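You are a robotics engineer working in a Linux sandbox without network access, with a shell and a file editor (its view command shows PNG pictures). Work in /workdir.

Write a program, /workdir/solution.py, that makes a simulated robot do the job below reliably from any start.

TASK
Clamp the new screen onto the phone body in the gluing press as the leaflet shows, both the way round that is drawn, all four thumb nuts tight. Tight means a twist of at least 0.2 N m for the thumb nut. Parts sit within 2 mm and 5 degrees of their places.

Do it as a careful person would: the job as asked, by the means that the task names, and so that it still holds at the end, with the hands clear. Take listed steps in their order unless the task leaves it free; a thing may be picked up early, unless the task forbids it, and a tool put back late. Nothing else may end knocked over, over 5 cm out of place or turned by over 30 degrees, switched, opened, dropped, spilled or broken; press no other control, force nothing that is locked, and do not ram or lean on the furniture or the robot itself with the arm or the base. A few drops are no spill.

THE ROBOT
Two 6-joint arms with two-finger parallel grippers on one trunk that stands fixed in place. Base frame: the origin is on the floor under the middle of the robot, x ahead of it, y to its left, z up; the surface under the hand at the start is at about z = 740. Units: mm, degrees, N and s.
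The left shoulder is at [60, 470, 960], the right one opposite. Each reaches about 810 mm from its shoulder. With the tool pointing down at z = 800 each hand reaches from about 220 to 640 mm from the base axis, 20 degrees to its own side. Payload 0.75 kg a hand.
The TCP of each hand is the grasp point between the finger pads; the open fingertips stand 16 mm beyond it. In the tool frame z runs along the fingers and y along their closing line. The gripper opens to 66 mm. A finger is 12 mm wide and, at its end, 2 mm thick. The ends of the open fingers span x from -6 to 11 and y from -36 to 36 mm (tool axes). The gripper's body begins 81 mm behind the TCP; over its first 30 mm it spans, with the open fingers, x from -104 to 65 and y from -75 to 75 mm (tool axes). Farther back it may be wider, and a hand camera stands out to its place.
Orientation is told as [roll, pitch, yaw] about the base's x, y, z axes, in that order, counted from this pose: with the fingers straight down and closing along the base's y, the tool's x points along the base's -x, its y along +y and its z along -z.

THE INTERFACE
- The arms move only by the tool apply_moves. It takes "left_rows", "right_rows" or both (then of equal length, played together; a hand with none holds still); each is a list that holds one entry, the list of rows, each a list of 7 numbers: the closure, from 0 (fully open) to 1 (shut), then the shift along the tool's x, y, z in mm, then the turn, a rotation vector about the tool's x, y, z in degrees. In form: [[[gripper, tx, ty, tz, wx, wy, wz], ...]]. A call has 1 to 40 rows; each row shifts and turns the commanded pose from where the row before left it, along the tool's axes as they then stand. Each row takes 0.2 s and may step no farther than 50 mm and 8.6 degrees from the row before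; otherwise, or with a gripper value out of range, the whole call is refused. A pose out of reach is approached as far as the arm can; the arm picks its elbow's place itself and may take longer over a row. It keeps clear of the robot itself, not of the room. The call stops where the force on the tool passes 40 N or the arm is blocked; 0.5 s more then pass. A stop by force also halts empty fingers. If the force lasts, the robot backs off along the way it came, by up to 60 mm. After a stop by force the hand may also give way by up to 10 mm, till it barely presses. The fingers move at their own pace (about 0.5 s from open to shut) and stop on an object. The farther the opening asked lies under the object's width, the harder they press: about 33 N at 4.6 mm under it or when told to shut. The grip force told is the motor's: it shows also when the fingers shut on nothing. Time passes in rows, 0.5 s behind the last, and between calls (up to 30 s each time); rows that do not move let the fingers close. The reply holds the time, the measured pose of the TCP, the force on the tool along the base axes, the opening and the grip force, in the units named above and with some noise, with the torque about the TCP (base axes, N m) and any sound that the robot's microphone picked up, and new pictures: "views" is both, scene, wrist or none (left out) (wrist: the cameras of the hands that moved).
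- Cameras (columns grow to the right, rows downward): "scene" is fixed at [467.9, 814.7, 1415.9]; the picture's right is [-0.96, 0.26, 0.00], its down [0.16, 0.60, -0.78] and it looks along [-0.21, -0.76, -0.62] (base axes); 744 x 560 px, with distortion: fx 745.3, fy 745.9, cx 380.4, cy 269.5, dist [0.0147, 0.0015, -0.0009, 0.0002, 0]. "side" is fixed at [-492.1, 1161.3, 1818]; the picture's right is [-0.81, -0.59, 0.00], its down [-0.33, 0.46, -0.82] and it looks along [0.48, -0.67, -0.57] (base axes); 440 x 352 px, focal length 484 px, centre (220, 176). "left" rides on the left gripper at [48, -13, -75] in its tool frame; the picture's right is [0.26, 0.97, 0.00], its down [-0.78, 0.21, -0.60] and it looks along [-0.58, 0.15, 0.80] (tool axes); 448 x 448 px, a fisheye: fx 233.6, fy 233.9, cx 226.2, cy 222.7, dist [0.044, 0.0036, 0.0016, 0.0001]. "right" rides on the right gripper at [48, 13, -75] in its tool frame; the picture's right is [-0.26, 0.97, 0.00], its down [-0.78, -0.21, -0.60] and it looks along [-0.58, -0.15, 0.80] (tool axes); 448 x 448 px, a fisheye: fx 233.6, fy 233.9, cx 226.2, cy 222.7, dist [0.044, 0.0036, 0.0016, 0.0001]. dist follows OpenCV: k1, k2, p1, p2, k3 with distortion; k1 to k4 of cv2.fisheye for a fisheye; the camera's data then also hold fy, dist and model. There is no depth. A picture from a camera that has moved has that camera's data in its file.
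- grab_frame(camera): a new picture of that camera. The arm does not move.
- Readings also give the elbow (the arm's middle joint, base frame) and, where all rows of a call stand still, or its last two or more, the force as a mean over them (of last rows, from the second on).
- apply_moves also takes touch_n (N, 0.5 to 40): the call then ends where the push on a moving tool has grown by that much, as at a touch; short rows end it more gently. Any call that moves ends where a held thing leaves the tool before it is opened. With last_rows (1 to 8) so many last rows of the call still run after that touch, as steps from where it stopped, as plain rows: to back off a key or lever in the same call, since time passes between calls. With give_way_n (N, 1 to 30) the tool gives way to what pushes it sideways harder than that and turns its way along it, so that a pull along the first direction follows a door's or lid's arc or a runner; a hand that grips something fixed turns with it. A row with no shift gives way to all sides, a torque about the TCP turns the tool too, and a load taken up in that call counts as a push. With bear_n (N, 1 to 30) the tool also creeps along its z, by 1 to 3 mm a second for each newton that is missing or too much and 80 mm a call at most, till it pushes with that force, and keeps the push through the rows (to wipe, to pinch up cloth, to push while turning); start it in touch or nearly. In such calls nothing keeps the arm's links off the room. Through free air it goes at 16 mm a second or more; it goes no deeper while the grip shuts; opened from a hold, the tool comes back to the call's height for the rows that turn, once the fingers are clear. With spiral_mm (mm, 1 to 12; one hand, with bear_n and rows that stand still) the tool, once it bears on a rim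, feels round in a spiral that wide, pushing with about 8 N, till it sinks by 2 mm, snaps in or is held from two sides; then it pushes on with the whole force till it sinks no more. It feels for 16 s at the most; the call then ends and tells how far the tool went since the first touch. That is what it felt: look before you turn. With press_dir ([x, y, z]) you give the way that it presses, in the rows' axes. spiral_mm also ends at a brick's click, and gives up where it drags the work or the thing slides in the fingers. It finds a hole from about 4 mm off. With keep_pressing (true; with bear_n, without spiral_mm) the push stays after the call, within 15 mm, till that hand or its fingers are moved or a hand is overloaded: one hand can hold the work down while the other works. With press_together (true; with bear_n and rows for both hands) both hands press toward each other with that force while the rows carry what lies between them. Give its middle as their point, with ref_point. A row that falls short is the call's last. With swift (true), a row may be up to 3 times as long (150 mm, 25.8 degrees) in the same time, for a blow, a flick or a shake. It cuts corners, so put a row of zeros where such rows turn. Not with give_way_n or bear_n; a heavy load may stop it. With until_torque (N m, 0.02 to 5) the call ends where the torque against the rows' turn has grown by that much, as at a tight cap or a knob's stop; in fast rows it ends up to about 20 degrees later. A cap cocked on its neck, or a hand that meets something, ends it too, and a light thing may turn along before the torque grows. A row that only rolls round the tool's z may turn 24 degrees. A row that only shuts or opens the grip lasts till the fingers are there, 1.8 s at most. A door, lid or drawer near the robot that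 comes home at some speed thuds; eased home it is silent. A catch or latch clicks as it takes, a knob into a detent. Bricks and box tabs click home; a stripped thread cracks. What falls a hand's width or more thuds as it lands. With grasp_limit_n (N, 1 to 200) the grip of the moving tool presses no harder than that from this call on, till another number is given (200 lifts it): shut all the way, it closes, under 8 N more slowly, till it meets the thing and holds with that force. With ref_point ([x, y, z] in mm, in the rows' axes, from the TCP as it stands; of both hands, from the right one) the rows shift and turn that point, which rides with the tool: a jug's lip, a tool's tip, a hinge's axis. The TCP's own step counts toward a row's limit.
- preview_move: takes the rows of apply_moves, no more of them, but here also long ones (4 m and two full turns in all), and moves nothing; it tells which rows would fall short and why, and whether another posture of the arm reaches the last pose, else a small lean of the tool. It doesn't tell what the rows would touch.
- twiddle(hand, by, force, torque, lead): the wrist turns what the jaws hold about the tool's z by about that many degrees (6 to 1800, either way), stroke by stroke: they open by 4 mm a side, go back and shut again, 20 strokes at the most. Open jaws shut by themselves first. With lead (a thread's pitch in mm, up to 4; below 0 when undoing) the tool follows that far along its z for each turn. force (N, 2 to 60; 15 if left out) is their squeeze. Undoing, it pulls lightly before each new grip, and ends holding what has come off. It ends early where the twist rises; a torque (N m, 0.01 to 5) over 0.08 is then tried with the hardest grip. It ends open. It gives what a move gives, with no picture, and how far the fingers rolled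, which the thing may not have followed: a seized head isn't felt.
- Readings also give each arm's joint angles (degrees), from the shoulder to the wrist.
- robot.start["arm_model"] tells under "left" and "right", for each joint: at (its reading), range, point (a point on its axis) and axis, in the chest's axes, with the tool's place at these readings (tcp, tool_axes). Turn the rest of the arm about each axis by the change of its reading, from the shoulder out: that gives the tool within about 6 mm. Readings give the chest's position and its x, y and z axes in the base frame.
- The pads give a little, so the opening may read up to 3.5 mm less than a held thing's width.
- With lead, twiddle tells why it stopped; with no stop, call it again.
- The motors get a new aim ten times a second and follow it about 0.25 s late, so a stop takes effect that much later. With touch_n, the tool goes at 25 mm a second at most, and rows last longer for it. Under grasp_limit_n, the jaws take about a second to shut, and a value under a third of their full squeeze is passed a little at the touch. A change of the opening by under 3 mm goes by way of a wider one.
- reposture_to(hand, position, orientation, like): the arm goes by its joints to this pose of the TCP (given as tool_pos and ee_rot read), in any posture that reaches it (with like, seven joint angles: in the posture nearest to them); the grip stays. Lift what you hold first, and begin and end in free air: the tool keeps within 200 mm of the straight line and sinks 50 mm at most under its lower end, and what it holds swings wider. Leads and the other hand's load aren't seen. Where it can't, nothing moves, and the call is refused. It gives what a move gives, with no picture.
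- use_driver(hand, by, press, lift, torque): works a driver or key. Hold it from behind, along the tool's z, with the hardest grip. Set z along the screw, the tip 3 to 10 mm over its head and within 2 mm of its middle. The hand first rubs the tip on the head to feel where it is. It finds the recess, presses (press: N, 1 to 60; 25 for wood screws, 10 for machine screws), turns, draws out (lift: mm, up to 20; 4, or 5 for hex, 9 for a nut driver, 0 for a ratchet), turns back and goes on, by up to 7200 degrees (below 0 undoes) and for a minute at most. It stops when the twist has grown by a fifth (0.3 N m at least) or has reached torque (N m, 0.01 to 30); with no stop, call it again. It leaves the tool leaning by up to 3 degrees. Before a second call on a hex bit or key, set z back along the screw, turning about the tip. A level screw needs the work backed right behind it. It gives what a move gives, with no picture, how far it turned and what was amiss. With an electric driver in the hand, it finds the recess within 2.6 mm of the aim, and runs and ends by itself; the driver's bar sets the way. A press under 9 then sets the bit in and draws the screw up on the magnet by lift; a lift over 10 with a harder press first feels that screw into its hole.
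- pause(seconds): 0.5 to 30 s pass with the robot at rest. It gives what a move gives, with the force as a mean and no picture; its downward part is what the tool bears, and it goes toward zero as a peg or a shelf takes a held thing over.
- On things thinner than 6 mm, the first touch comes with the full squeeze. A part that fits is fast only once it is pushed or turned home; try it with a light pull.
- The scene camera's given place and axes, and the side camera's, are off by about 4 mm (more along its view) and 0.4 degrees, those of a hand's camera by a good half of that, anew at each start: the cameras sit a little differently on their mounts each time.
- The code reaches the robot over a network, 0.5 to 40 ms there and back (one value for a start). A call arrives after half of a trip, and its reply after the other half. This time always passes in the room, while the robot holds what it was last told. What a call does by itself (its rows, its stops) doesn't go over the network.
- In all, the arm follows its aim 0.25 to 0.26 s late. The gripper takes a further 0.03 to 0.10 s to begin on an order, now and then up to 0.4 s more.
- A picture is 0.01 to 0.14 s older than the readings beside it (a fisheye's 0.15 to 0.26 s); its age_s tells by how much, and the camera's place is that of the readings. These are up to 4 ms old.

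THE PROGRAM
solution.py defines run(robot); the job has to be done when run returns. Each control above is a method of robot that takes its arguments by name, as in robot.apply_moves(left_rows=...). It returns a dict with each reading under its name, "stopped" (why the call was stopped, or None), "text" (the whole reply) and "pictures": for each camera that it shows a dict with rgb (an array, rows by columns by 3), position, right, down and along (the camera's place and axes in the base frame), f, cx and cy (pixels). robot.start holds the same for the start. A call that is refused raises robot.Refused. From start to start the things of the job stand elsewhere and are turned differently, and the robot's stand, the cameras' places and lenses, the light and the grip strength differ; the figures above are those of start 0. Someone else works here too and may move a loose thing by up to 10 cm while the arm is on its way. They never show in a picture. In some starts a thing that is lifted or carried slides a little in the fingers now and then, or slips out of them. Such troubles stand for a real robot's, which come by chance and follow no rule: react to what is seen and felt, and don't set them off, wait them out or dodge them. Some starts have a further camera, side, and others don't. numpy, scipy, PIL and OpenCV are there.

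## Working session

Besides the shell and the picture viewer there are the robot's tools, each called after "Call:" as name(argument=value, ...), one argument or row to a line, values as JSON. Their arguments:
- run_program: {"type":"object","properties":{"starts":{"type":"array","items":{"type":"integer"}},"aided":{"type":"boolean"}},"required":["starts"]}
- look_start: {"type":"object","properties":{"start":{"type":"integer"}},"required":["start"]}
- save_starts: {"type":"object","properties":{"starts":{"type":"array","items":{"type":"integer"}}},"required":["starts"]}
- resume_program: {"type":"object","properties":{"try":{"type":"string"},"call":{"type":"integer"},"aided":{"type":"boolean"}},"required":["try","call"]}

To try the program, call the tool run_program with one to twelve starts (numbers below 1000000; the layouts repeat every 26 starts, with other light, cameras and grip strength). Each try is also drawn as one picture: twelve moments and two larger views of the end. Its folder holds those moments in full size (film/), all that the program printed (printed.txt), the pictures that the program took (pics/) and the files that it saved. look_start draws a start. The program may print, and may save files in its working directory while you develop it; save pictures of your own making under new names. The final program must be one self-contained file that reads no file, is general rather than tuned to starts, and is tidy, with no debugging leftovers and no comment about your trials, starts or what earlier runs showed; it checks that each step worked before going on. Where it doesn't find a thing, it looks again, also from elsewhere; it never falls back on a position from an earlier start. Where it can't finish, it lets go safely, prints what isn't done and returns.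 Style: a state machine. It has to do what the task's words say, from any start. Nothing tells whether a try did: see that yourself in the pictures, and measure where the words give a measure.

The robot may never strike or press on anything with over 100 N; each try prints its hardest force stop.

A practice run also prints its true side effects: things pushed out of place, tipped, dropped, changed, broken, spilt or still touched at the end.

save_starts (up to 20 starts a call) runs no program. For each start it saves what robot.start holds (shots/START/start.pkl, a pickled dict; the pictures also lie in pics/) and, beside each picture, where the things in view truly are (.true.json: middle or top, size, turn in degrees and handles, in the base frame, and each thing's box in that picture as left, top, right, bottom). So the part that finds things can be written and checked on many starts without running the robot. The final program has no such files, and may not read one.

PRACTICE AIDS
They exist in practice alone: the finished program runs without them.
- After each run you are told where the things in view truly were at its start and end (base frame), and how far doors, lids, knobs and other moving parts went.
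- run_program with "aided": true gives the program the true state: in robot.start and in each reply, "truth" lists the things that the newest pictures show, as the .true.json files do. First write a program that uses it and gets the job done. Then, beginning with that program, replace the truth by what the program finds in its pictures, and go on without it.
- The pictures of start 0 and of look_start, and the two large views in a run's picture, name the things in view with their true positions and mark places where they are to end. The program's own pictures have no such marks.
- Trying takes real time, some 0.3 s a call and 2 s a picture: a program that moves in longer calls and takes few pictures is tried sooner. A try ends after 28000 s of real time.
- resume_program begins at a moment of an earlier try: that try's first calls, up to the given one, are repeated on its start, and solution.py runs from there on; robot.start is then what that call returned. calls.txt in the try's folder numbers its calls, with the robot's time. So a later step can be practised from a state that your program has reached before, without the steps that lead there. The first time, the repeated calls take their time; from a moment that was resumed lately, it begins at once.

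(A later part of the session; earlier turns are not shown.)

```bash
cd /workdir && sed -n 1,420p src/i_job.py
```

```text
# ---------------------------------------------------------------- the job

@dataclass
class Plan:
    """One carry: a thing, the arm and grasp for it, and a place in the press or a spot to take it anew from."""
    cost: float
    thing: Thing
    side: str
    grasp: np.ndarray
    width: float
    place: Thing = None
    spot: np.ndarray = None


class Job:
    """A state machine: each state is a method that returns the next."""
    PARK = {"left": hand_at(280, 380, 960), "right": hand_at(280, -380, 960)}
    RELAY_COST = 6.0
    PATIENCE = 16                   # setbacks in a row before giving up
    SNUG, TIGHT, AIMED = 0.1, 0.27, 0.35    # twists of a nut (N m): run down, tight with a margin, and aimed for

    def __init__(self, robot):
        self.world = World()
        self.bench = Bench(self.world)
        self.arms = {side: Arm(robot, side, self.world) for side in HANDS}
        self.arm = self.plan = self.hold = self.lost = self.nut = None
        self.parked, self.mishaps, self.shelves = set(), {side: [] for side in HANDS}, []
        self.snug, self.tried, self.tight = [], [], []
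        self.press_known = self.press_sought = self.hold_clear = False
        self.surveys = self.setbacks = 0

    def run(self):
        state = self.begin
        while state:
            snapshot(self, state)  # DEV
            try:
                state = state()
            except Trouble as trouble:
                note("TROUBLE", trouble, show=True)  # DEV
                self.setbacks += 1
                state = self.recover if self.setbacks < self.PATIENCE + 4 else None
        for step in STEPS:
            left = [place for place in step if place not in (self.tight if place.kind is NUT else self.bench.placed)]
            if left:
                print(f"Not done: {len(left)} x {left[0].kind.name}")

    # ------------------------------------------------------------ helpers

    def open_places(self):
        return next((left for step in STEPS for left in [[p for p in step if p not in self.bench.placed]] if left), [])

    def planner(self, *but):
        return Planner(self.world, self.bench.heights(but), self.mishaps)

    def travel(self, goal, look=False):
        """Go to a pose over everything that is in the way."""
        arm, points = self.arm, hand_points(max(self.arm.opening, WIDE * (1 - self.arm.closure)))
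        if self.hold is not None:
            points = np.vstack([points, carry(self.hold, wireframe(self.plan.thing.kind.pieces, 10))])
        self.parked.discard(arm.side)
        arm.move(*self.planner().route(arm.side, arm.tool, within_reach(arm.side, goal, REACH + 3), points), look=look)
        arm.get_in_step()

    def look_from(self, stand):
        """Go to a stand, drawn up and back as far as what is under it needs, and look for the press."""
        if self.hold is None:
            self.arm.closure = 0.0
        stands = np.array([within_reach(self.arm.side, shifted(stand, (-2 * k, 0, 5 * k)), REACH) for k in range(30)])
        room = clearance(self.planner().roomy, stands, hand_points(WIDE))
        self.travel(stands[np.minimum(room, 15).argmax()], look=True)
        view = self.see() if self.hold is None else self.see_hold()
        return view, self.see_press(view, strays=(0, 4, 12))

    def use(self, side):
        """Work with this arm from now on; the other keeps out of its way."""
        for other in HANDS:
            if other != side and other not in self.parked:
                self.arm = self.arms[other]
                self.arm.closure = 0.0
                self.travel(self.PARK[other])
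                self.parked.add(other)
        self.arm = self.arms.get(side, self.arm)

    def see(self):
        return self.bench.see(self.arm.view())

    def see_press(self, view, placing=None, strays=(0, 4)):
        """Take in where the press stands; placing is a place whose part was just put in."""
        bench, share = self.bench, 0.0
        if self.press_known:
            placed = list(bench.placed.values())
            if placing and placing.kind is PLATE:
                placed.append(placing)
            glass = next((t.pose for t in placed if t.kind is PLATE), None)
            if self.hold is not None and self.plan.thing.kind is PLATE:
                glass = inv(bench.press) @ self.arm.tool @ self.hold
            eye = inv(self.world.expect(view, "press")[0])[:3, 3]
            share = bench.follow(view, "press", assembly(placed, glass, eye), strays)
        for find in bench.find(view, PRESS)[:1] if share < 0.6 else ():
            if find.fit.share > 0.7 and find.fit.count > 110 and (not share or apart(find.thing.pose, bench.press) > 6):
                bench.adopt(view, "press", find)
                self.press_known = True
                return True
        return share > 0

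    def jolt(self, by=1.5):
        """The press stands loose, so any touch may shift it."""
        self.world.doubt("press", spread(by, by, 0, 0, 0, by / 2))

    def gripping(self, width):
        return abs(self.arm.opening - width + 1) < 4.5

    def clamped(self, lying):
        """A thing's pose in the tool's frame once the fingers have centred it from where it lay."""
        off = motion_of(lying @ self.plan.grasp)
        return motion(off * (1, 0, 1, 0.5, 1, 0)) @ inv(self.plan.grasp)

    def overhang(self):
        """How far the fingertips stand below the held thing's underside."""
        tips = np.vstack(fingers(self.arm.opening))
        return -carry(inv(self.hold), tips)[:, 2].min()

    def rolled(self):
        """Whether a held washer sits so askew between the fingers that a push would tip it out."""
        return self.plan.thing.kind is WASHER and abs(self.hold[1, 2]) > np.sin(6.5 * DEG)

    def see_hold(self):
        """Take in how the thing sits in the fingers, where it may have slid; gives the view without it."""
        view = self.see()
        kind, back = self.plan.thing.kind, inv(self.world.mount[self.arm.side])
        if not self.gripping(self.plan.width):
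            raise Trouble(f"the {kind.name} is not in the fingers")
        view.either_way = kind is WASHER
        model, roll = (washer_in_shade, 12) if kind is WASHER else (kind, 1)
        X0, A = back @ self.hold, adjoint(inv(self.hold) @ pose(p=TIP))
        swung = lambda a, b: X0 @ motion(A @ (0, 0, 0, a * DEG, b * DEG, 0))
        fit = view.fit(model, X0, A @ spread(2, 0.5, 1.5, roll / 2, 3, 0.7) @ A.T,
                       view.search(model, [X0], lattice(4.5, 1.5, (-3, 0, 3))), (4, 3, 2, 2))
        if fit.share < 0.7:
            pitches = np.arange(-30, 31, 6) if kind.small else np.arange(-18, 19, 2)
            starts = [swung(a, b) for a in (range(-24, 25, 12) if kind is WASHER else (0,)) for b in pitches]
            slid = view.fit(model, X0, A @ spread(5, 0.5, 3, roll / 2, 10, 0.7) @ A.T,
                            view.search(model, starts, lattice(7.5, 1.5, (-3, 0, 3))), (4, 3, 2, 2))
            fit = slid if slid.share > fit.share + 0.1 else fit
        trace(view, "hold", kind, fit, motion_of(inv(X0) @ fit.X))  # DEV
        self.hold_clear = fit.share > 0.6
        if fit.share > 0.45:
            self.hold = inv(back) @ fit.X
        view.either_way = False
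        return view.without(back @ self.hold, kind.patch if kind is PLATE else kind.pieces)

    # ------------------------------------------------------------ finding and choosing

    def begin(self):
        for side, arm in self.arms.items():
            self.bench.calibrated[side] = self.world.calibrate(arm.view())
            arm.get_in_step()
        return self.survey

    def survey(self):
        """Look over the table with both hands' cameras, from other places each time."""
        bench = self.bench
        self.surveys += 1
        if self.surveys > 3:
            return self.finish
        dx, dy = ((0, 0), (30, 50), (-30, -50))[self.surveys - 1]
        bench.loose = []
        for side, stands in (("left", ((-70, 0, 12), (-200, 0, 0), (-130, 190, 5), (-50, 190, 15))),
                             ("right", ((-70, -70, 15), (-140, -220, 5), (-30, -270, 20)))):
            self.use(side)
            for x, y, lean in stands:
                x0, y0 = bench.press[:2, 3] if self.press_known else (480, 60)
                view, _ = self.look_from(hand_at(max(x0 + x + dx, 240), y0 + y + dy, 915, lean))
                bench.chart(view, bench.press[:2, 3] if self.press_known else (x0, y0))
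                bench.gather(view, PARTS)
                if bench.placed:
                    bench.gather(view, [self.open_places()[0].kind], RAISED[1:])
        wanted = [place.kind for step in STEPS for place in step if place not in bench.placed]
        ranked = sorted(bench.loose, key=lambda thing: 0.6 * bench.overlaps(thing) - thing.merit)
        bench.loose = [thing for kind in PARTS for thing in [t for t in ranked if t.kind is kind][:wanted.count(kind)]]
        note("loose", [(t.kind.name[-5:], t.pose[:3, 3].round().tolist(), round(float(t.merit), 1)) for t in bench.loose])  # DEV
        return self.choose if self.press_known else self.survey

    def spots(self, kind):
        """Where a thing may be set down to be taken anew: on the plate or where it lay, or on a free stand."""
        if not kind.small:
            return [T @ A for shelf, T in self.shelves if shelf is PAD and kind is not PLATE for A in PAD.alike()]
        beds = [t.pose @ pose(p=(0, 0, 8)) for t in self.bench.loose if t.kind is PLATE]
        beds += [T for shelf, T in self.shelves if shelf is PLATE]
        turns = np.arange(12 if kind.period else 1) * 30 * DEG
        spots = [T @ pose(rz(a), (x, 0, 0)) for T in beds[:1] for x in (-72, 72) for a in turns]
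        return [T for T in spots if all(apart(T, t.pose) > 45 for t in self.bench.loose if t.kind.small)]

    def best_plan(self, first=None):
        """Share out the step's things among its places; gives the carry of first, or else the cheapest."""
        places, planner = self.open_places(), self.planner()
        kind = places[0].kind
        poses, widths = grasps(kind)
        steep = np.abs(poses[:, 2, 2]) < np.cos(STEEP)
        things = [thing for thing in self.bench.loose if thing.kind is kind]
        takes = [self.planner(thing).takes(kind, thing.pose) for thing in things]
        askew = np.repeat([grip[4] == ASKEW for grip in kind.grips], len(LEANS))
        puts = [np.where(askew, np.inf, 2 * planner.puts(kind, self.bench.press @ place.pose)) for place in places]
        spots = [(T, planner.puts(kind, T) + self.RELAY_COST, planner.takes(kind, T)) for T in self.spots(kind)]

        def carry_of(i, j):
            ways = [(takes[i] + puts[j], places[j], None)]
            ways += [(takes[i] + np.where(steep, 2 * self.RELAY_COST, down) + (up + puts[j]).min(), None, T)
                     for T, down, up in spots]
            costs, place, spot = min(ways, key=lambda way: way[0].min())
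            arm, k = np.unravel_index(costs.argmin(), costs.shape)
            return Plan(min(costs.min(), NEVER), things[i], HANDS[arm], poses[k], widths[k], place, spot)

        table = [[carry_of(i, j) for j in range(len(places))] for i in range(len(things))]
        costs = [[plan.cost - 2 * NEVER * (plan.thing is first) for plan in row] for row in table]
        plan = min((table[i][j] for i, j in zip(*linear_sum_assignment(costs))), key=lambda p: (p.thing is not first, p.cost))
        note("plan", kind.name, plan.thing.pose[:3, 3], plan.side, "cost %.1f lean %.0f width %.0f" % (plan.cost, lean_of(plan.grasp) / DEG, plan.width), "place" if plan.place else "spot", (plan.place.pose if plan.place else plan.spot)[:2, 3])  # DEV
        return plan

    def choose(self):
        """Pick what comes next: a nut to run down, a part to fetch, or a nut to tighten, crosswise and twice round."""
        if self.setbacks >= self.PATIENCE:
            return self.finish
        places, nuts = self.open_places(), [STEPS[-1][k] for k in (0, 2, 1, 3)]
        self.nut = next((nut for nut in nuts if nut in self.bench.placed and nut not in self.snug), None)
        if self.nut:
            return self.screw
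        if not places:
            self.nut = min((nut for nut in nuts if self.tight.count(nut) < 2), key=self.tried.count, default=None)
            return self.tighten if self.nut else self.finish
        if not any(thing.kind is places[0].kind for thing in self.bench.loose):
            return self.survey
        self.plan = self.best_plan()
        return self.approach if self.plan.cost < NEVER else self.inspect

    # ------------------------------------------------------------ carrying a part

    def approach(self):
        """Look at the thing from just above, and plan anew with what is seen."""
        plan, bench = self.plan, self.bench
        thing = plan.thing
        self.use(plan.side)
        self.arm.closure = 1 - gape(plan.width + 6) / WIDE
        self.travel(shifted(thing.pose @ plan.grasp, 50 * UP), look=True)
        for place in self.open_places():
            if apart(thing.pose, bench.press @ place.pose) < 12 and not thing.misplaced and self.accept(place, self.seating(place)):
                bench.loose.remove(thing)
                return self.choose
        view = self.see()
        find = bench.locate(view, thing)
        if not find:
            self.mishaps[plan.side].append(thing.pose @ plan.grasp)
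            bench.loose.remove(thing)
            self.lost = thing
            return self.seek
        bench.adopt(view, "thing", find)
        note("   found off by", self.world.pose["thing"][:3, 3] - thing.pose[:3, 3], "lean %.0f" % (lean_of(self.world.pose["thing"]) / DEG))  # DEV
        if not thing.kind.period:
            self.world.respin("thing", yaw_of(thing.pose) - yaw_of(self.world.pose["thing"]))
        thing.pose = self.world.pose["thing"]
        self.plan = self.best_plan(thing)
        if self.plan.cost >= NEVER:
            return self.inspect
        if self.plan.side == plan.side:
            return self.grasp
        self.mishaps[plan.side].append(thing.pose @ plan.grasp)
        return self.approach

    def grasp(self):
        """Come down round the thing, close on it and lift it."""
        plan, arm, world = self.plan, self.arm, self.world
        thing, kind = plan.thing, plan.thing.kind
        goal = lambda: world.pose["thing"] @ plan.grasp
        arm.closure = 1 - gape(plan.width) / WIDE
        above = shifted(goal(), (kind.band[1] - kind.band[0] + 12) * UP)
        if np.linalg.norm(turn_vector(above[:3, :3].T @ arm.tool[:3, :3])) > 20 * DEG:
            self.travel(above, look=True)
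        else:
            arm.move(above, look=True)
        tipped = kind is WASHER and lean_of(thing.pose) > TIPPED
        if not self.bench.follow(self.see(), "thing", TIPPED_WASHER if tipped else kind):
            raise Trouble(f"the {kind.name} is not where it was")
        thing.pose = world.pose["thing"]
        stacked = not kind.small and thing.pose[2, 3] > TABLE + 25
        on_post = kind.rest < thing.pose[2, 3] < kind.rest + 12
        deeper = (-0.3 if on_post else 2) if kind is WASHER else -1.5 * stacked
        self.come_round(shifted(goal(), -deeper * UP), 0.8 if stacked else 2)
        lying, height = inv(arm.tool) @ thing.pose, arm.tool[2, 3]
        if kind is WASHER:
            arm.jaws(0, 6)
        arm.jaws(0, kind.squeeze)
        note("   gripped", arm.opening, motion_of(plan.grasp @ lying) / [1, 1, 1, DEG, DEG, DEG])  # DEV
        if not self.gripping(plan.width):
            raise Trouble(f"the fingers missed the {kind.name}")
        self.hold = self.clamped(lying)
        self.bench.loose.remove(thing)
        arm.rise(28, look=True)
        if arm.tool[2, 3] < height + 8:
            self.hold = None
            raise Trouble(f"the {kind.name} does not come up")
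        self.see_hold()
        if not kind.small and not thing.fallen:
            self.shelves.append((kind, thing.pose))
        note("   overhang", self.overhang())  # DEV
        if plan.place and kind is WASHER and self.setbacks < 4 and (not self.hold_clear or self.overhang() > 5.5):
            self.setbacks += 1
            return self.lay_down
        return self.insert if plan.place else self.lay_down

    def come_round(self, goal, too_deep=2):
        """Bring the open fingers down to a grasp, anew if they end too deep or beside it."""
        for _ in range(4):
            self.arm.move(shifted(goal, 8 * UP), speed=60)
            self.arm.aim(goal, TIP, across=1.4, lean=2.0, yaw=2.0)
            self.arm.lower(goal, TIP, push=5)
            miss = self.arm.miss(goal, TIP)
            if miss[2] < too_deep and np.hypot(*miss[:2]) < 2.6:
                break

    def lay_down(self):
        """Set the thing on a spot or else back where it lay, level or else aslant as it lay, to be taken anew."""
        plan, arm, kind, planner = self.plan, self.arm, self.plan.thing.kind, self.planner()
        lay = plan.thing.pose
        level = pose(rz(yaw_of(lay)), lay[:3, 3])
        spots = [(plan.spot, 0)] * (plan.spot is not None) + [(T, 10) for T in self.spots(kind) * kind.small] + [(level, 40)]
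        ways = [(lay @ plan.grasp, NEVER)]
        for (T, extra), (hold, aslant) in itertools.product(spots, ((self.hold, 0), (inv(lay @ plan.grasp) @ level, 15))):
            goal, cost = planner.best_hold(arm.side, kind, T, hold, plan.width)
            ways.append((goal, cost + extra + aslant))
        goal = min(ways, key=lambda way: way[1])[0]
        foot = self.hold[:3, 3]
        self.travel(shifted(goal, 22 * UP))
        arm.move(shifted(goal, 7 * UP), speed=60)
        arm.aim(goal, foot, across=2.5, lean=2.5, yaw=4)
        arm.lower(shifted(goal, -8 * UP), foot, push=5)
        note("   laid at", arm.miss(goal, foot))  # DEV
        T = arm.tool @ self.hold
        thing = Thing(kind, pose(rz(yaw_of(T) * (kind.period > 0)), T[:3, 3]))
        self.let_go(plan.width)
        self.bench.loose.append(thing)
        if self.setbacks >= self.PATIENCE:
            return self.finish
        self.plan = self.best_plan(thing)
        return self.approach if self.plan.cost < NEVER else self.choose

    def let_go(self, width, look=False):
        arm = self.arm
        arm.relax()
        self.hold = None
        arm.jaws(gape(width))
        arm.rise(35, look=look)

    def insert(self):
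        """Bring the thing over its place, aim it by eye, and lower it."""
        plan, arm, bench = self.plan, self.arm, self.bench
        kind, planner, place = plan.thing.kind, self.planner(), bench.press @ plan.place.pose
        tool, cost = planner.best_hold(arm.side, kind, shifted(place, 3 * UP), self.hold, plan.width)
        if kind is NUT:
            tool = next(iter(planner.stroke(arm.side, shifted(place, 3 * UP), self.hold)), tool)
        if cost >= NEVER:
            self.setbacks += 1
            return self.lay_down
        seat, planned = shifted(inv(bench.press) @ tool @ self.hold, -3 * UP), self.hold
        goal = lambda z: shifted(bench.press @ seat @ inv(self.hold), (z - seat[2, 3]) * UP)
        self.travel(goal(kind.gate + 25), look=True)
        just_seen, self.press_sought = self.press_sought, False
        if not self.see_press(self.see_hold()) and not just_seen:
            return self.seek_press
        above = max(kind.gate, seat[2, 3] + 2) + 9
        for attempt in range(4):
            arm.move(within_reach(arm.side, goal(above), REACH + 3), speed=60, look=True)
            self.see_press(self.see_hold())
            if self.rolled() and self.setbacks < 6:
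                self.setbacks += 1
                return self.lay_down
            if np.linalg.norm(motion_of(inv(planned) @ self.hold)[3:5]) > 12 * DEG:
                break
            stray = arm.aim(goal(kind.gate), self.hold[:3, 3], 1.0, *((2.0, 2.0) if kind.small else (1.2, 0.6)), least=1.5)
            if stray < 1.5 + attempt / 2 and (self.catch_thread(goal(kind.gate), 1.5 + attempt) if kind is NUT
                                              else self.sink(goal, seat[2, 3])):
                note("   seated", arm.miss(goal(seat[2, 3]), self.hold[:3, 3]))  # DEV
                self.let_go(plan.width, look=True)
                return self.check
            note("   not in", arm.miss(goal(kind.gate), self.hold[:3, 3]))  # DEV
            arm.move(within_reach(arm.side, goal(above + 10), REACH + 3), speed=60)
        self.setbacks += 1
        return self.insert if self.setbacks % 2 and self.setbacks < self.PATIENCE else self.lay_down

    def sink(self, goal, seat):
        """Work the held thing down to its seat, or till the fingertips touch; goal gives the tool's pose for a height."""
        arm, kind, foot = self.arm, self.plan.thing.kind, self.hold[:3, 3]
        lowest = seat + max(0, self.overhang())
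        coax = lambda T, slack: arm.lower(T, foot, slack) or (arm.feel(T, foot, slack) and arm.lower(T, foot, slack))
        if kind.gate - lowest < 5 and not kind.small:
            arm.lower(goal(lowest - 2), foot, push=3)
            self.see_press(self.see_hold())
            miss = arm.miss(goal(lowest), self.hold[:3, 3])
            self.jolt()
            return np.hypot(*miss[:2]) < 1.2 + self.setbacks / 8 and abs(miss[5]) < 1.2
        home = coax(goal(max(kind.gate - 4, lowest)), 1.0)
        if home:
            if kind.gate - lowest > 10:
                arm.move(goal(lowest + 3), speed=30, free=False)
            arm.lower(goal(lowest - 2), foot, push=5)
            home = self.washer_on() if kind is WASHER else arm.miss(goal(lowest), foot)[2] > -1.8 or coax(goal(lowest), 1.8)
        self.jolt()
        return home

    def washer_on(self):
        """Whether the held washer is round its stud; one that has caught on the tip swings or slides in the fingers."""
        self.see_press(self.see_hold())
        T = inv(self.bench.press @ self.plan.place.pose) @ self.arm.tool @ self.hold
        note("   washer at", T[:3, 3], lean_of(T) / DEG, self.hold_clear)  # DEV
        return T[2, 3] < 8.5 and lean_of(T) < 15 * DEG

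    def catch_thread(self, start, wobble):
        """Set the held nut on its stud, turn it on while circling it ever wider, and try it with a light pull."""
        arm = self.arm
```

```bash
cd /workdir && sed -n 420,700p src/i_job.py
```

```text
        arm = self.arm
        self.jolt()
        if arm.lower(shifted(start, -5 * UP), self.hold[:3, 3]):
            return False
        stroke = self.planner().stroke(arm.side, start @ self.hold, self.hold)
        radii = wobble * np.sin(np.linspace(0, np.pi, len(stroke)))
        arm.trace([swung(shifted(T, -5 * UP), r * np.array([np.cos(0.8 * k), np.sin(0.8 * k), 0]))
                   for k, (T, r) in enumerate(zip(stroke, radii))], free=False)
        note("   first stroke", len(stroke), arm.miss(start, self.hold[:3, 3])[:3], arm.twist)  # DEV
        height = min(arm.tool[2, 3], start[2, 3])
        arm.rise(12, free=False)
        note("   pulled up", arm.tool[2, 3] - height, arm.opening)  # DEV
        if 2 < arm.tool[2, 3] - height < 7:
            arm.rise(13, free=False)
            note("   pulled again", arm.tool[2, 3] - height, arm.opening)  # DEV
        self.jolt(3)
        if not self.gripping(NUT_WIDTH):
            raise Trouble("the thumb nut has left the fingers")
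        return arm.tool[2, 3] - height < 7

    def seating(self, place, heights=None):
        """How far a part lies from its place (shift and turn), or None if the present picture does not show it there."""
        kind, view = place.kind, self.see()
        heights = heights or ((4, 7, 10) if kind is NUT else (0, 3, 6, 9))
        self.see_press(view, place)
        press = self.world.expect(view, "press")[0]
        X0 = press @ place.pose
        view = view.without(press, POSTS if kind not in (WASHER, NUT) else STUD_ENDS * (kind is WASHER), 1)
        view.either_way = kind is WASHER
        model, play = washer_in_shade if kind is WASHER else kind, 2 if kind.period else 0.8
        fit = view.fit(model, X0, spread(play, play, 4, 1.5, 1.5, 3 if kind.period else 0.01),
                       view.search(model, [X0], lattice(1.5 * play, play * 0.75, heights)), (4, 3, 2, 2))
        trace(view, "check", kind, fit, motion_of(inv(X0) @ fit.X))  # DEV
        if fit.share < 0.5 or fit.count < 18:
            return None
        off, level = motion_of(inv(X0) @ fit.X), [0, 1, 5]
        if abs(off[2]) < 2.5 and not kind.small:
            off[level] = np.linalg.solve(fit.info[np.ix_(level, level)] + np.eye(3), (fit.info @ off)[level])
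        return off

    def accept(self, place, off):
        """Count a part as placed if it lies no farther than this from its place; tells whether it does."""
        unguided = place.kind is PAD and place.pose[2, 3] > BASE_TOP
        if (off is None or np.hypot(*off[:2]) > (1.6 if unguided else 2.5) or np.linalg.norm(off[3:]) > 4 * DEG
                or off[2] > {NUT: 11, WASHER: 6, BLOCK: 3.5}.get(place.kind, 2.5)):
            return False
        self.bench.placed[place] = Thing(place.kind, place.pose @ motion(off * (1, 1, 0, 0, 0, 1) * unguided))
        self.setbacks = self.surveys = 0
        return True

    def check(self):
        """See that the thing sits in its place, from elsewhere too if need be."""
        place, arm, bench, seen = self.plan.place, self.arm, self.bench, None
        for look, aside in enumerate(((0, 0), (-20, 15), (10, -30))):
            if place.kind is WASHER and look == 1:
                self.tamp(place)
            elif look:
                self.look_from(shifted(arm.tool @ pose(p=(*aside, 0)), 10 * UP))
            off = self.seating(place)
            if self.accept(place, off):
                return self.choose
            seen = seen if off is None and not place.kind.small else off
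        if seen is None:
            self.lost = Thing(place.kind, bench.press @ place.pose)
            return self.seek
        self.setbacks += 1
        bench.loose.append(Thing(place.kind, bench.press @ place.pose @ motion(seen), fallen=True, misplaced=True))
        return self.choose

    def tamp(self, place):
        """Press down a washer that may hang on its stud's tip, with a fingertip on either side of the stud."""
        arm = self.arm
        top = carry(self.bench.press @ place.pose, (0, 0, 3.8))
        goal = shifted(arm.tool, top - carry(arm.tool, TIP))
        arm.jaws(13)
        arm.move(shifted(goal, 24 * UP), speed=60)
        arm.aim(shifted(goal, 8 * UP), TIP, across=1.2)
        arm.lower(goal, TIP, push=8)
        self.jolt()
        self.let_go(self.plan.width, look=True)

    # ------------------------------------------------------------ the nuts

    def straddle(self):
        """Bring the open fingers round the nut; gives its stroke in the press's frame, and its height over its seat."""
        bench = self.bench
        side, hold, stroke = self.planner(self.nut).best_stroke(bench.press @ self.nut.pose, self.arm.side)
        note("   stroke of", len(stroke), side, "lean %.0f" % (lean_of(hold) / DEG), self.nut.pose[:2, 3])  # DEV
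        if len(stroke) < 3:
            raise Trouble("the thumb nut is out of reach")
        stroke = inv(bench.press) @ stroke
        self.use(side)
        self.arm.closure = 1 - gape(NUT_WIDTH) / WIDE
        self.travel(shifted(bench.press @ stroke[0], 32 * UP), look=True)
        height = self.nut_height((0, 3, 6, 9), 0 if self.nut in self.snug else 4)
        self.come_round(shifted(bench.press @ stroke[0], height * UP))
        return stroke, height

    def nut_height(self, heights, otherwise):
        off = self.seating(self.nut, heights)
        return max(otherwise if off is None else off[2], 0)

    def grip_nut(self, squeeze, height):
        """Close on the nut; gives its pose in the tool's frame, where the fingers have centred it."""
        self.jolt()
        self.arm.jaws(0, squeeze)
        if not self.gripping(NUT_WIDTH):
            raise Trouble("the fingers missed the thumb nut")
        hold = inv(self.arm.tool) @ shifted(self.bench.press @ self.nut.pose, height * UP)
        note("   grip", self.arm.opening, carry(hold, (0, 0, 9)))  # DEV
        return shifted(hold, -carry(hold, (0, 0, 9)) * (0, 1, 0))

    def screw(self):
        """Run the nut down its stud with a light grip, stroke by stroke, till it is snug."""
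        stroke, height = self.straddle()
        arm, arc = self.arm, (len(stroke) - 1) * NOTCH
        notches = np.arange(len(stroke))[::-3 if lean_of(stroke[0]) < 5 * DEG else -2][::-1]
        at = lambda k: shifted(self.bench.press @ stroke[k], height * UP)
        for _ in range(int(11 * 2 * np.pi / arc) + 1):
            hold = self.grip_nut(12, height)
            turns = [arm.tool @ hold @ pose(rz(-a), -PITCH * a / (2 * np.pi) * UP) @ inv(hold) for a in notches * NOTCH]
            if arm.trace(turns, free=False, swift=True, until_torque=self.SNUG) or arm.twist > self.SNUG:
                break
            note("   turned", arm.twist, arm.lag() / DEG, arm.miss(turns[-1], TIP)[:3])  # DEV
            height = max(height - PITCH * arc / (2 * np.pi), 0)
            arm.relax()
            arm.jaws(gape(NUT_WIDTH))
            arm.trace([at(k) for k in (*notches[::-1], 0)], free=False, swift=True, look=True)
            height = self.nut_height((height - 1.5, height + 1.5), height)
            miss = arm.miss(at(0), TIP)
            note("   back", height, miss)  # DEV
            if miss[2] > 4:
                self.come_round(at(0))
            elif np.hypot(*miss[:2]) > 2.5 or miss[2] < -2.5:
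                arm.aim(at(0), TIP, across=1.8, lean=2.5, yaw=4)
                arm.lower(at(0), TIP, slack=1.5, push=5)
        else:
            raise Trouble("the thumb nut does not come to its seat")
        note("   snug", arm.twist, joints(arm.side, arm.read)[5] / DEG)  # DEV
        self.let_go(NUT_WIDTH, look=True)
        if self.nut_height((0, 3, 6), height) < 3.5:
            self.snug.append(self.nut)
        else:
            self.setbacks += 1
        arm.get_in_step()
        return self.choose

    def tighten(self):
        """Turn the nut on in small steps with the hardest grip, till the wrist feels that it is tight."""
        self.tried.append(self.nut)
        stroke, _ = self.straddle()
        arm, turned, firm = self.arm, 0.0, 0
        hold = self.grip_nut(NUT.squeeze, 0)
        while firm < 5 and turned < min((len(stroke) - 1) * NOTCH, 120 * DEG):
            step = np.clip((self.AIMED + 0.03 - arm.twist) / 0.12, 1, 4) * DEG
            arm.send([arm.command @ hold @ pose(rz(-step)) @ inv(hold)])
            note("   tighten %.1f" % (turned / DEG), arm.twist, arm.lag() / DEG, joints(arm.side, arm.read)[5] / DEG, arm.opening)  # DEV
            turned, firm = turned + step, firm + (arm.twist > self.TIGHT) + 2 * (arm.twist > self.AIMED)
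        twist = arm.twist
        self.let_go(NUT_WIDTH)
        if firm >= 5:
            self.tight.append(self.nut)
            self.setbacks = 0
        else:
            self.setbacks += 0.5
            if twist < self.SNUG:
                self.snug.remove(self.nut)
        return self.choose

    # ------------------------------------------------------------ when something went wrong

    def seek(self):
        """Look for a thing that fell, was moved or lies askew, round where it last was."""
        bench, lost = self.bench, self.lost
        self.setbacks += 1
        close = [(10, 15, 810), (10, -15, 810)] * (lost.kind is WASHER)
        for dx, dy, z in close + [(-90, 0, 885), (-50, 60, 885), (-110, -70, 885)]:
            view, _ = self.look_from(hand_at(max(lost.pose[0, 3] + dx, 230), lost.pose[1, 3] + dy, z))
            if bench.gather(view, [lost.kind], RAISED, lost.pose, (dx, dy, z) in close):
                break
        return self.choose

    def inspect(self):
        """Look closely at a thing for which no carry was found; a flat part may lie hemmed in on the bare table."""
        thing, (x, y) = self.plan.thing, self.plan.thing.pose[:2, 3]
        self.setbacks += 1
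        self.use("left" if y > 0 else "right")
        view, _ = self.look_from(hand_at(max(x - 40, 230), y, 825))
        find = self.bench.locate(view, thing)
        if not find:
            return self.survey
        self.bench.adopt(view, "thing", find)
        thing.pose = self.world.pose["thing"]
        note("   inspected", thing.pose[:3, 3], yaw_of(thing.pose) / DEG)  # DEV
        if self.best_plan(thing).cost < NEVER:
            return self.choose
        on_table = thing.kind in (PAD, BODY, SCREEN) and thing.pose[2, 3] < TABLE + 6
        return self.shove if on_table and np.isinf(self.planner(thing).takes(thing.kind, thing.pose)).all() else self.survey

    def shove(self):
        """Push a flat part along its length, to where the fingers have room beside it."""
        thing, kind = self.plan.thing, self.plan.thing.kind
        cost, side, start, push = self.planner(thing).best_shove(kind, thing.pose)
        note("shove", cost, side, push, thing.pose[:3, 3])  # DEV
        if cost >= NEVER:
            return self.survey
        self.use(side)
        arm = self.arm
        arm.closure = 1 - gape(FORK) / WIDE
        self.travel(shifted(start, 35 * UP), look=True)
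        self.see_press(self.see())
        self.come_round(start)
        arm.lower(shifted(start, -8 * UP), TIP, push=2)
        arm.move(shifted(arm.tool, push + (BEHIND - 6) * unit(push) - 2 * UP), speed=40, free=False)
        note("   shoved", arm.tool[:3, 3], start[:3, 3])  # DEV
        arm.move(shifted(arm.tool, 4 * UP - 8 * unit(push)), speed=40, free=False)
        arm.rise(40)
        self.jolt()
        thing.pose = shifted(thing.pose, push)
        return self.choose

    def seek_press(self):
        """With a part in hand, look for the press from higher up; it may have been moved."""
        self.setbacks += 1
        x, y = self.bench.press[:2, 3]
        for dx, dy in ((-110, 0), (-110, 70), (-110, -70)):
            self.press_sought = self.look_from(hand_at(x + dx, y + dy, 915, 5))[1]
            if self.press_sought:
                return self.insert if self.setbacks < self.PATIENCE else self.lay_down
        return self.lay_down

    def recover(self):
        """Come clear, and go on with what the hand still holds, or look for what it has lost."""
        arm = self.arm
        self.mishaps[arm.side].append(arm.tool)
        self.jolt()
        if self.hold is not None:
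            kind = self.plan.thing.kind
            self.lost = Thing(kind, arm.tool @ self.hold)
            arm.jaws(0, kind.squeeze)
            if self.gripping(self.plan.width) and self.setbacks < self.PATIENCE + 2:
                self.come_clear(30)
                return self.insert if self.plan.place and self.setbacks < self.PATIENCE else self.lay_down
        lost, self.hold = self.hold is not None, None
        arm.jaws(max(arm.opening + 13, WIDE * (1 - arm.closure)))
        self.come_clear(40)
        if lost and self.plan.place and apart(self.lost.pose, self.bench.press @ self.plan.place.pose) < 8:
            return self.check
        return self.seek if lost else self.choose

    def come_clear(self, height):
        with contextlib.suppress(Trouble):
            self.arm.rise(min(height, max(960 - self.arm.tool[2, 3], 0)))
        self.arm.get_in_step()

    def finish(self):
        """Take both hands clear."""
        self.use(None)


def run(robot):
    Job(robot).run()
```

```bash
cd /workdir && cat src/g_arm.py src/h_plan.py
```

```text
# ---------------------------------------------------------------- moving an arm

def way(side, start, goal, n):
    """Poses that ease in and out along the straight way, or by the joints where the wrist would come near to flipping."""
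    s = np.arange(1, n + 1) / n
    s = 0.3 * s + 0.7 * s * s * (3 - 2 * s)
    by_joints = joints(side, start) + np.outer(s, joints(side, goal) - joints(side, start))
    poses = []
    for part, q in zip(s, by_joints):
        T = pose(turn_onto(start[:3, 2], unit(start[:3, 2] * (1 - part) + goal[:3, 2] * part)) @ start[:3, :3],
                 start[:3, 3] * (1 - part) + goal[:3, 3] * part)
        T = within_reach(side, T, REACH + 5)
        poses.append(T @ pose(rz(q[5] - joints(side, T)[5])))
    return poses if joints(side, np.array(poses))[:, 4].min() > 10 * DEG else [forward(side, q)[0] for q in by_joints]


class Arm:
    """One arm.  Its joints sag and stick, so each command is led by what the joint has been seen to lag."""
    SAG = np.array([0.0, -1.1, -0.3, 0.0, -0.1, 0.0]) * DEG
    STICK = np.array([0.16, 0.75, 0.35, 0.08, 0.08, 0.08]) * DEG
    CAUTION = np.array([0.5, 0.0, 4.0, 0.3, 0.3, 0.05]) / DEG
    ENDS = np.array([174, 69.5, 177, 173, 125, 173]) * DEG

    def __init__(self, robot, side, world):
        self.robot, self.side, self.world = robot, side, world
        self.sag, self.stick = self.SAG, self.STICK.copy()
        self.closure = 0.0
        self.take(robot.start)
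        self.command, self.in_step = self.read, False

    @property
    def tool(self):
        return self.world.true(self.side, self.read)

    @property
    def twist(self):
        """The torque (N m) against a clockwise roll of the tool."""
        return -np.dot(self.reply[self.side + "_moment"], self.read[:3, 2])

    def take(self, reply):
        self.reply = reply
        self.read = read_pose(self.side, reply)
        self.opening = reply[self.side + "_opening"]
        self.world.travel(self.side, self.read)

    def get_in_step(self):
        """In free air, make the commanded pose and the posture known again."""
        if not self.in_step:
            rpy = Rotation.from_matrix(self.command[:3, :3] @ DOWN).as_euler("xyz", degrees=True)
            posture = np.insert(joints(self.side, self.command), 2, 0) / DEG
            with contextlib.suppress(self.robot.Refused):
                self.take(self.robot.reposture_to(hand=self.side, position=self.command[:3, 3].tolist(),
                                                  orientation=rpy.tolist(), like=posture.tolist()))
                self.in_step = True

    def send(self, poses, look=False, **options):
        """Command these poses in turn; tells whether a torque, or the grip slipping under it, ended the move."""
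        rows, last, scale = [], self.command, 3 if options.get("swift") else 1
        for T in poses:
            step = motion_of(inv(last) @ T)
            n = int(max(np.linalg.norm(step[:3]) / 48, np.linalg.norm(step[3:]) / (8.4 * DEG)) / scale) + 1
            for k in range(1, n + 1):
                here = last @ motion(step * k / n)
                move = motion_of(inv(rows[-1][0] if rows else last) @ here)
                rows.append((here, [self.closure, *move[:3].tolist(), *(move[3:] / DEG).tolist()]))
            last = T
        for first in range(0, len(rows), 40):
            batch = rows[first:first + 40]
            views = "wrist" if look and first + 40 >= len(rows) else "none"
            try:
                self.take(self.robot.apply_moves(**{self.side + "_rows": [[row for _, row in batch]]}, views=views, **options))
            except self.robot.Refused as refusal:
                raise Trouble(f"a move of the {self.side} arm was refused: {refusal}") from None
            self.command, stopped = batch[-1][0], self.reply["stopped"]
            if stopped or "out of reach" in self.reply["text"]:
                self.command, self.in_step = self.posed(joints(self.side, self.read) + self.sag), False
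                note("   stopped", stopped or [l for l in self.reply["text"].split("\n") if "out of reach" in l])  # DEV
                if stopped and "until_torque" in options and ("torque grew" in stopped or "left the tool" in stopped):
                    return True
                raise Trouble(f"the {self.side} arm was stopped: {stopped or 'out of reach'}")
        return False

    def posed(self, q):
        """The command for these joint angles, kept short of their ends."""
        return forward(self.side, np.clip(q, -self.ENDS, self.ENDS))[0]

    def lag(self):
        return joints(self.side, self.command) - joints(self.side, self.read)

    def trace(self, poses, look=False, free=True, **options):
        """Pass through these poses, one a row; free tells that they end out of touch."""
        side = self.side
        first, lead = joints(side, self.read), self.lag()
        anchor, heading, commands = first.copy(), np.zeros(6), []
        for T in poses:
            q = self.world.reading(side, T)
            moved = np.abs(q - anchor) > 0.15 * DEG
            heading[moved], anchor[moved] = np.sign(q - anchor)[moved], q[moved]
            lead = np.where(heading == 0, np.clip(lead, self.sag - self.stick, self.sag + self.stick),
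                            self.sag + heading * self.stick)
            commands.append(self.posed(q + lead))
        ended = self.send(commands + commands[-1:] * look, look, **options)
        if free and self.in_step:
            off = self.lag() - self.sag
            slid = (np.abs(q - first) > 1.2 * DEG) & (heading == np.sign(q - first))
            error = off - np.where(slid, heading * self.stick, np.clip(off, -self.stick, self.stick))
            error = np.clip(error, -DEG, DEG)
            self.sag = np.clip(self.sag + 0.4 * error, self.SAG - 2 * DEG, self.SAG + 2 * DEG)
            self.stick[1] = np.clip(self.stick[1] + 0.25 * error[1] * heading[1] * slid[1], 0.5 * DEG, 1.1 * DEG)
        return ended

    def move(self, *goals, speed=220.0, look=False, free=True):
        """Go by these poses at no more than speed (mm/s)."""
        start, poses = self.tool, []
        for goal in goals:
            swing = np.linalg.norm(turn_vector(start[:3, :3].T @ goal[:3, :3]))
            swing = max(swing, *np.abs(joints(self.side, goal) - joints(self.side, start))[3:])
            n = int(1.35 * max(np.linalg.norm(goal[:3, 3] - start[:3, 3]) / (0.2 * speed), swing / (8 * DEG))) + 1
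            poses += way(self.side, start, goal, n)
            start = goal
        self.trace(poses, look, free)

    def rise(self, height, **options):
        self.move(within_reach(self.side, shifted(self.tool, height * UP), REACH + 3), speed=80, **options)

    def miss(self, goal, point):
        """The shift of a point of the tool and the turn (mm, degrees; the room's axes) that are left to the goal."""
        tool = self.tool
        return np.r_[carry(goal, point) - carry(tool, point), turn_vector(goal[:3, :3] @ tool[:3, :3].T) / DEG]

    def leverage(self, point):
        """How each joint shifts a point of the tool and turns the tool, in the units of miss."""
        R, J = self.tool[:3, :3], forward(self.side, joints(self.side, self.read))[1]
        return np.vstack([R @ (J[:3] + np.cross(J[3:].T, point).T), R @ J[3:] / DEG])

    def step_joints(self, step):
        """Turn the joints by these small angles; those with none keep their command."""
        q, old = joints(self.side, self.read), joints(self.side, self.command)
        sliding = q + step + self.sag + np.sign(step) * (self.stick - 0.05 * DEG)
        new = np.where(step > 0, np.maximum(old + 0.7 * step, sliding), np.minimum(old + 0.7 * step, sliding))
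        new = np.where(step == 0, old, new)
        self.send([self.posed((old + new) / 2), self.posed(new)])

    def aim(self, goal, point, across, lean=2.0, yaw=1.0, least=-np.inf, tries=4):
        """Correct till the shoulder alone, lowering the tool, would bring the point within these bounds of the goal.

        It ends early with less than the least height left.  Gives the miss as a multiple of the bounds.
        """
        bounds = np.array([across, across, 0.1, lean, lean, yaw])
        for attempt in range(tries + 1):
            J, miss = self.leverage(point), self.miss(goal, point)
            left = (miss - J[:, 1] * miss[2] / J[2, 1]) / bounds
            worst = max(np.hypot(*left[:2]), np.hypot(*left[3:5]), abs(left[5]))
            note("   aim", attempt, left * bounds, "height %.1f" % -miss[2])  # DEV
            if worst <= 1 or attempt == tries or -miss[2] < least:
                return worst
            J = J / bounds[:, None]
            step = np.linalg.lstsq(np.vstack([J, np.diag(self.CAUTION)]), np.r_[miss / bounds, np.zeros(6)], rcond=None)[0]
            step[np.linalg.norm(J[[0, 1, 3, 4, 5]], axis=0) * np.abs(step) < 0.25] = 0
            step[1] = 0
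            self.step_joints(step * (0.7 if attempt else 0.9))

    def lower(self, goal, point, slack=0.7, push=7.0):
        """Lower the point to the goal's height by the shoulder; tells whether it got there before being held up.

        It is held up when the command has gone on by push (mm) without it.
        """
        pushed, left = 0.0, -self.miss(goal, point)[2]
        for _ in range(12):
            note("   lower: left %.1f pushed %.1f" % (left, pushed), self.miss(goal, point)[:2])  # DEV
            if left <= slack or pushed >= push:
                break
            step = np.clip(0.85 * left, 2.0 + pushed / 2, 4.0)
            self.step_joints(np.array([0, -step / self.leverage(point)[2, 1], 0, 0, 0, 0]))
            sank = left + self.miss(goal, point)[2]
            left, pushed = left - sank, 0.0 if sank > 0.6 * step else pushed + step - sank
        return left <= slack

    def feel(self, goal, point, slack):
        """While bearing down, circle the point ever wider round the goal till it sinks; tells whether it did."""
        J, start = self.leverage(point)[[0, 1, 5], 3:], self.miss(goal, point)
        centre = np.r_[joints(self.side, self.command)[:3], (joints(self.side, self.read) + self.sag)[3:]]
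        command = lambda *off: self.posed(centre + np.r_[0, 0, 0, np.linalg.solve(J, start[[0, 1, 5]] + off)])
        for rows in np.arange(40).reshape(4, 10):
            self.send([command((1.5 + k / 8) * np.cos(k), (1.5 + k / 8) * np.sin(k), 1.3 * np.sin(0.57 * k)) for k in rows])
            height = self.miss(goal, point)[2]
            note("   feel", self.miss(goal, point))  # DEV
            if height > min(start[2] + 2.0, -slack):
                break
        self.send([command(0, 0, 0)])
        return self.miss(goal, point)[2] > min(start[2] + 1.5, -slack)

    def relax(self):
        """Stop pushing, no more than the hand needs to stay where it is when it lets go."""
        off, play = self.lag() - self.sag, self.stick + np.array([0.15, 0.8, 0.8, 0.3, 0.3, 0.3]) * DEG
        if (np.abs(off) > play).any():
            self.send([self.posed(joints(self.side, self.read) + self.sag + np.clip(off, -play, play))])

    def jaws(self, opening, squeeze=200.0):
        """Open or shut to this width, pressing no harder than squeeze (N)."""
        self.closure = float(np.clip(1 - opening / WIDE, 0, 1))
        self.send([self.command], grasp_limit_n=squeeze)

    def view(self):
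        """The hand camera's picture of the present moment."""
        if self.side not in self.reply["pictures"]:
            self.take({**self.reply, "pictures": self.robot.grab_frame(camera=self.side)["pictures"]})
        return View(self.side, self.reply)


# ---------------------------------------------------------------- choosing grasps and ways

NEVER = 1000.0
NOTCH = 7.5 * DEG
LEANS = np.array([0] + [sign * lean for lean in (7, 14, 21, 27, 33, 39, 45, 57, 69) for sign in (1, -1)]) * DEG
FORK, BEHIND = 12, 16   # to push a flat part, the fingers open as for this width and come down so far behind its end
STEEP = 50 * DEG    # a grasp that leans more suits only a nut, to draw it out from where it lies


def slab(xs, ys, zs, gap=9):
    axes = [np.linspace(lo, hi, int((hi - lo) / gap) + 2) for lo, hi in (xs, ys)]
    return np.array(list(itertools.product(*axes, zs)))


def wireframe(pieces, gap):
    """Points along all the edges of convex pieces."""
    return np.vstack([Shape([piece], gap, 0).edges.point for piece in pieces] + list(pieces))


FINGER = np.vstack([wireframe(FINGER_PIECES[:1], 5), wireframe(FINGER_PIECES[1:], 12)])
PALM = np.vstack([slab((-22, 22), (-75, 75), (-78,)), slab((-104, 0), (-28, 28), (-81,)), slab((0, 68), (-32, 32), (-72,)),
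                  slab((-125, 70), (-30, 30), (-125,), 30), slab((-22, 22), (-75, 75), (-105,), 25),
                  ring(55, -160, 12), ring(55, -200, 12)])


def hand_points(opening):
    return np.vstack([(FINGER + (0, opening / 2, 0)) * (1, s, 1) for s in (1, -1)] + [PALM])


def gape(width):
    """How far the fingers open round a thing of this width."""
    return min(width + 13, WIDE)


def clearance(heights, poses, points):
    """For each pose, the least height of these points over the map."""
    p = points @ poses[:, :3, :3].transpose(0, 2, 1) + poses[:, None, :3, 3]
    spots = cells(p)
    return (p[..., 2] - heights[spots[..., 1], spots[..., 0]]).min(1)


@functools.lru_cache(None)
def grasps(kind):
    """The tool's pose in the thing's frame for each grip and lean, and the widths."""
    low, high = kind.band
    poses = []
    for (x, y, yaw, *_), lean in itertools.product(kind.grips, LEANS):
        depth = ((high - low) / 2 - (1 if kind is WASHER else 5) * abs(np.sin(lean))) / np.cos(lean) if abs(lean) < STEEP else 5
        R = rz(yaw * DEG) @ ry(lean) @ DOWN
        poses.append(pose(R, (x, y, (low + high) / 2) - R @ (TIP - (1.5 * (kind is NUT), 0, depth))))
    return np.array(poses), np.repeat([grip[3] for grip in kind.grips], len(LEANS))


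class Planner:
    """Judges tool poses against the arms' reach, a map of heights, and the poses where an arm came to grief."""

    def __init__(self, world, heights, mishaps):
        self.world, self.mishaps = world, mishaps
        self.tight, self.roomy = grown(heights, 1), grown(heights, 4)

    def cost(self, side, poses, widths, floor, give=0):
        """What speaks against each of these tool poses: lean, stretch, joints near their ends and lack of room.

        As a last resort, the hand may use up so much (give) of the map's margins.
        """
        cost = np.full(len(poses), np.inf)
        q = joints(side, poses) - self.world.error[side][:6]
        far = stretch(side, poses)
        able = ((far < REACH) & (np.abs(q / DEG - (0, 0, 90, 0, 65, 0)) < (170, 69.5, 85, 100, 53, 165)).all(1)
                & (np.abs(poses[:, 2, 2]) > np.cos(STEEP)) & ((poses[:, 2, :3] @ PALM.T).min(1) + poses[:, 2, 3] > TABLE))
        for width in np.unique(widths[able]):
            k = np.flatnonzero(able & (widths == width))
            points = hand_points(gape(width))
            tight, roomy = (clearance(np.where(h > floor + 1, h, 0), poses[k], points) for h in (self.tight, self.roomy))
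            cramped = np.where(tight < 1 - give, np.inf, (tight < 1) * (25 - 3 * tight) + 1.5 * np.clip(1 - roomy / 10, 0, 1))
            cost[k] = (cramped + (lean_of(poses[k]) / (20 * DEG)) ** 2 + (q[k, 5] / (200 * DEG)) ** 2
                       + np.clip((far[k] - REACH + 20) / 12, 0, 2) ** 2)
        for T in self.mishaps[side]:
            cost += 2 * ((np.hypot(*(poses[:, :2, 3] - T[:2, 3]).T) < 25) & (np.abs(poses[:, :3, :3] - T[:3, :3]).max((1, 2)) < 0.35))
        return cost + np.clip((q[:, [1, 2, 4]] / DEG - (64.5, 128, 25)) / (1.5, 5, -2), 0, None).sum(1)

    def floor(self, kind, T):
        """The height of what a thing at T rests on."""
        low, (column, row) = carry(T, kind.corners)[:, 2].min(), cells(T[:3, 3])
        return self.tight[row, column] if low < self.tight[row, column] < low + 8 else low

    def reaches(self, kind, T, give=0):
        """The cost of the tool's pose in each grasp of a thing at T, for each arm."""
        poses, widths = grasps(kind)
        return np.array([self.cost(side, T @ poses, widths, self.floor(kind, T), give) for side in HANDS])

    def takes(self, kind, T):
        """The cost of each grasp for picking up a thing at T."""
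        steep = np.where(np.abs(LEANS) < STEEP, 0, 3 if kind is NUT else np.inf)
        return self.reaches(kind, T, 6) + np.add.outer([grip[4] for grip in kind.grips], steep).ravel()

    def puts(self, kind, T):
        """The cost of each grasp for setting a thing down at T, turned as suits best."""
        if kind.period:
            return np.min([self.reaches(kind, T @ A) for A in kind.alike()], axis=0)
        costs = self.reaches(kind, T).reshape(2, -1, len(LEANS))
        cramped = 8 / np.maximum(np.isfinite(costs).sum(1), 1) * (kind is NUT)
        return np.tile(costs.min(1) + cramped, len(kind.grips))

    def best_hold(self, side, kind, T, hold, width):
        """The tool pose that sets a held thing down at T, and its cost."""
        poses = np.array([T @ A @ inv(hold) for A in kind.alike()])
        cost = self.cost(side, poses, np.full(len(poses), width), self.floor(kind, T))
        return poses[cost.argmin()], cost.min()

    def best_shove(self, kind, T):
        """The cost, arm, first tool pose and shift of the push that best frees a thing at T; none goes to the table's edge."""
        poses, floor = grasps(kind)[0][:2 * len(LEANS)], self.floor(kind, T)
        T, nose = pose(rz(yaw_of(T)), (*T[:2, 3], floor)), kind.corners[:, 0].max()
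        ways = [(np.inf, None, None, None)]
        for length in (-95, -70, -45, 45, 70, 95):
            push = length * T[:3, 0]
            path = np.array([shifted(T, part * push) for part in np.linspace(0, 1, 5)])
            if unit(push)[0] > -0.35 and clearance(self.tight, path, slab((-nose, nose), (-12, 12), (2,))).min() > 0:
                behind = pose(p=(-np.sign(length) * (nose + BEHIND), 0, 0)) @ poses
                after = self.takes(kind, path[-1]).min() + abs(length) / 25
                for side in HANDS:
                    costs = np.max([self.cost(side, S @ behind, np.full(len(poses), FORK), floor) for S in path], 0)
                    ways.append((costs.min() + after, side, T @ behind[costs.argmin()], push))
        return min(ways, key=lambda way: way[0])

    def stroke(self, side, T, hold):
        """The longest run of tool poses that turns a nut at T clockwise, each a notch on from the last."""
        poses = np.array([T @ pose(rz(-a)) @ inv(hold) for a in np.arange(0, 2 * np.pi - 0.01, NOTCH)])
        able = np.isfinite(self.cost(side, poses, np.full(len(poses), NUT_WIDTH), TABLE + 47))
        able, poses = (np.roll(v, -joints(side, poses)[:, 5].argmin(), 0) for v in (able, poses))
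        runs = [list(run) for ok, run in itertools.groupby(range(len(poses)), able.__getitem__) if ok]
        return poses[max(runs, key=len, default=[])]

    def best_stroke(self, T, at_work):
        """The arm and hold that turn a nut at T farthest for their lean, and that stroke; the arm at work is preferred."""
        holds = [inv(grasp) for grasp in grasps(NUT)[0][:(np.abs(LEANS) < STEEP).sum()]]
        return max(((side, hold, self.stroke(side, T, hold)) for side in HANDS for hold in holds),
                   key=lambda way: (len(way[2]) - 1) * (1.2 if way[0] == at_work else 1) / (1 + (lean_of(way[1]) / (25 * DEG)) ** 2))

    def route(self, side, start, goal, points):
        """Poses that lead up, across and down to the goal with these points of the tool in the clear."""
        for z in np.arange(min(start[2, 3], goal[2, 3]), 1000, 6):
            a, b = (within_reach(side, shifted(T, max(0, z - T[2, 3]) * UP), REACH + 3) for T in (start, goal))
            if clearance(self.roomy, np.array([a, *way(side, a, b, 24)]), points).min() > 12:
                break
        return [T for T, end in ((a, start), (b, goal)) if T[2, 3] > end[2, 3] + 1] + [goal]
```

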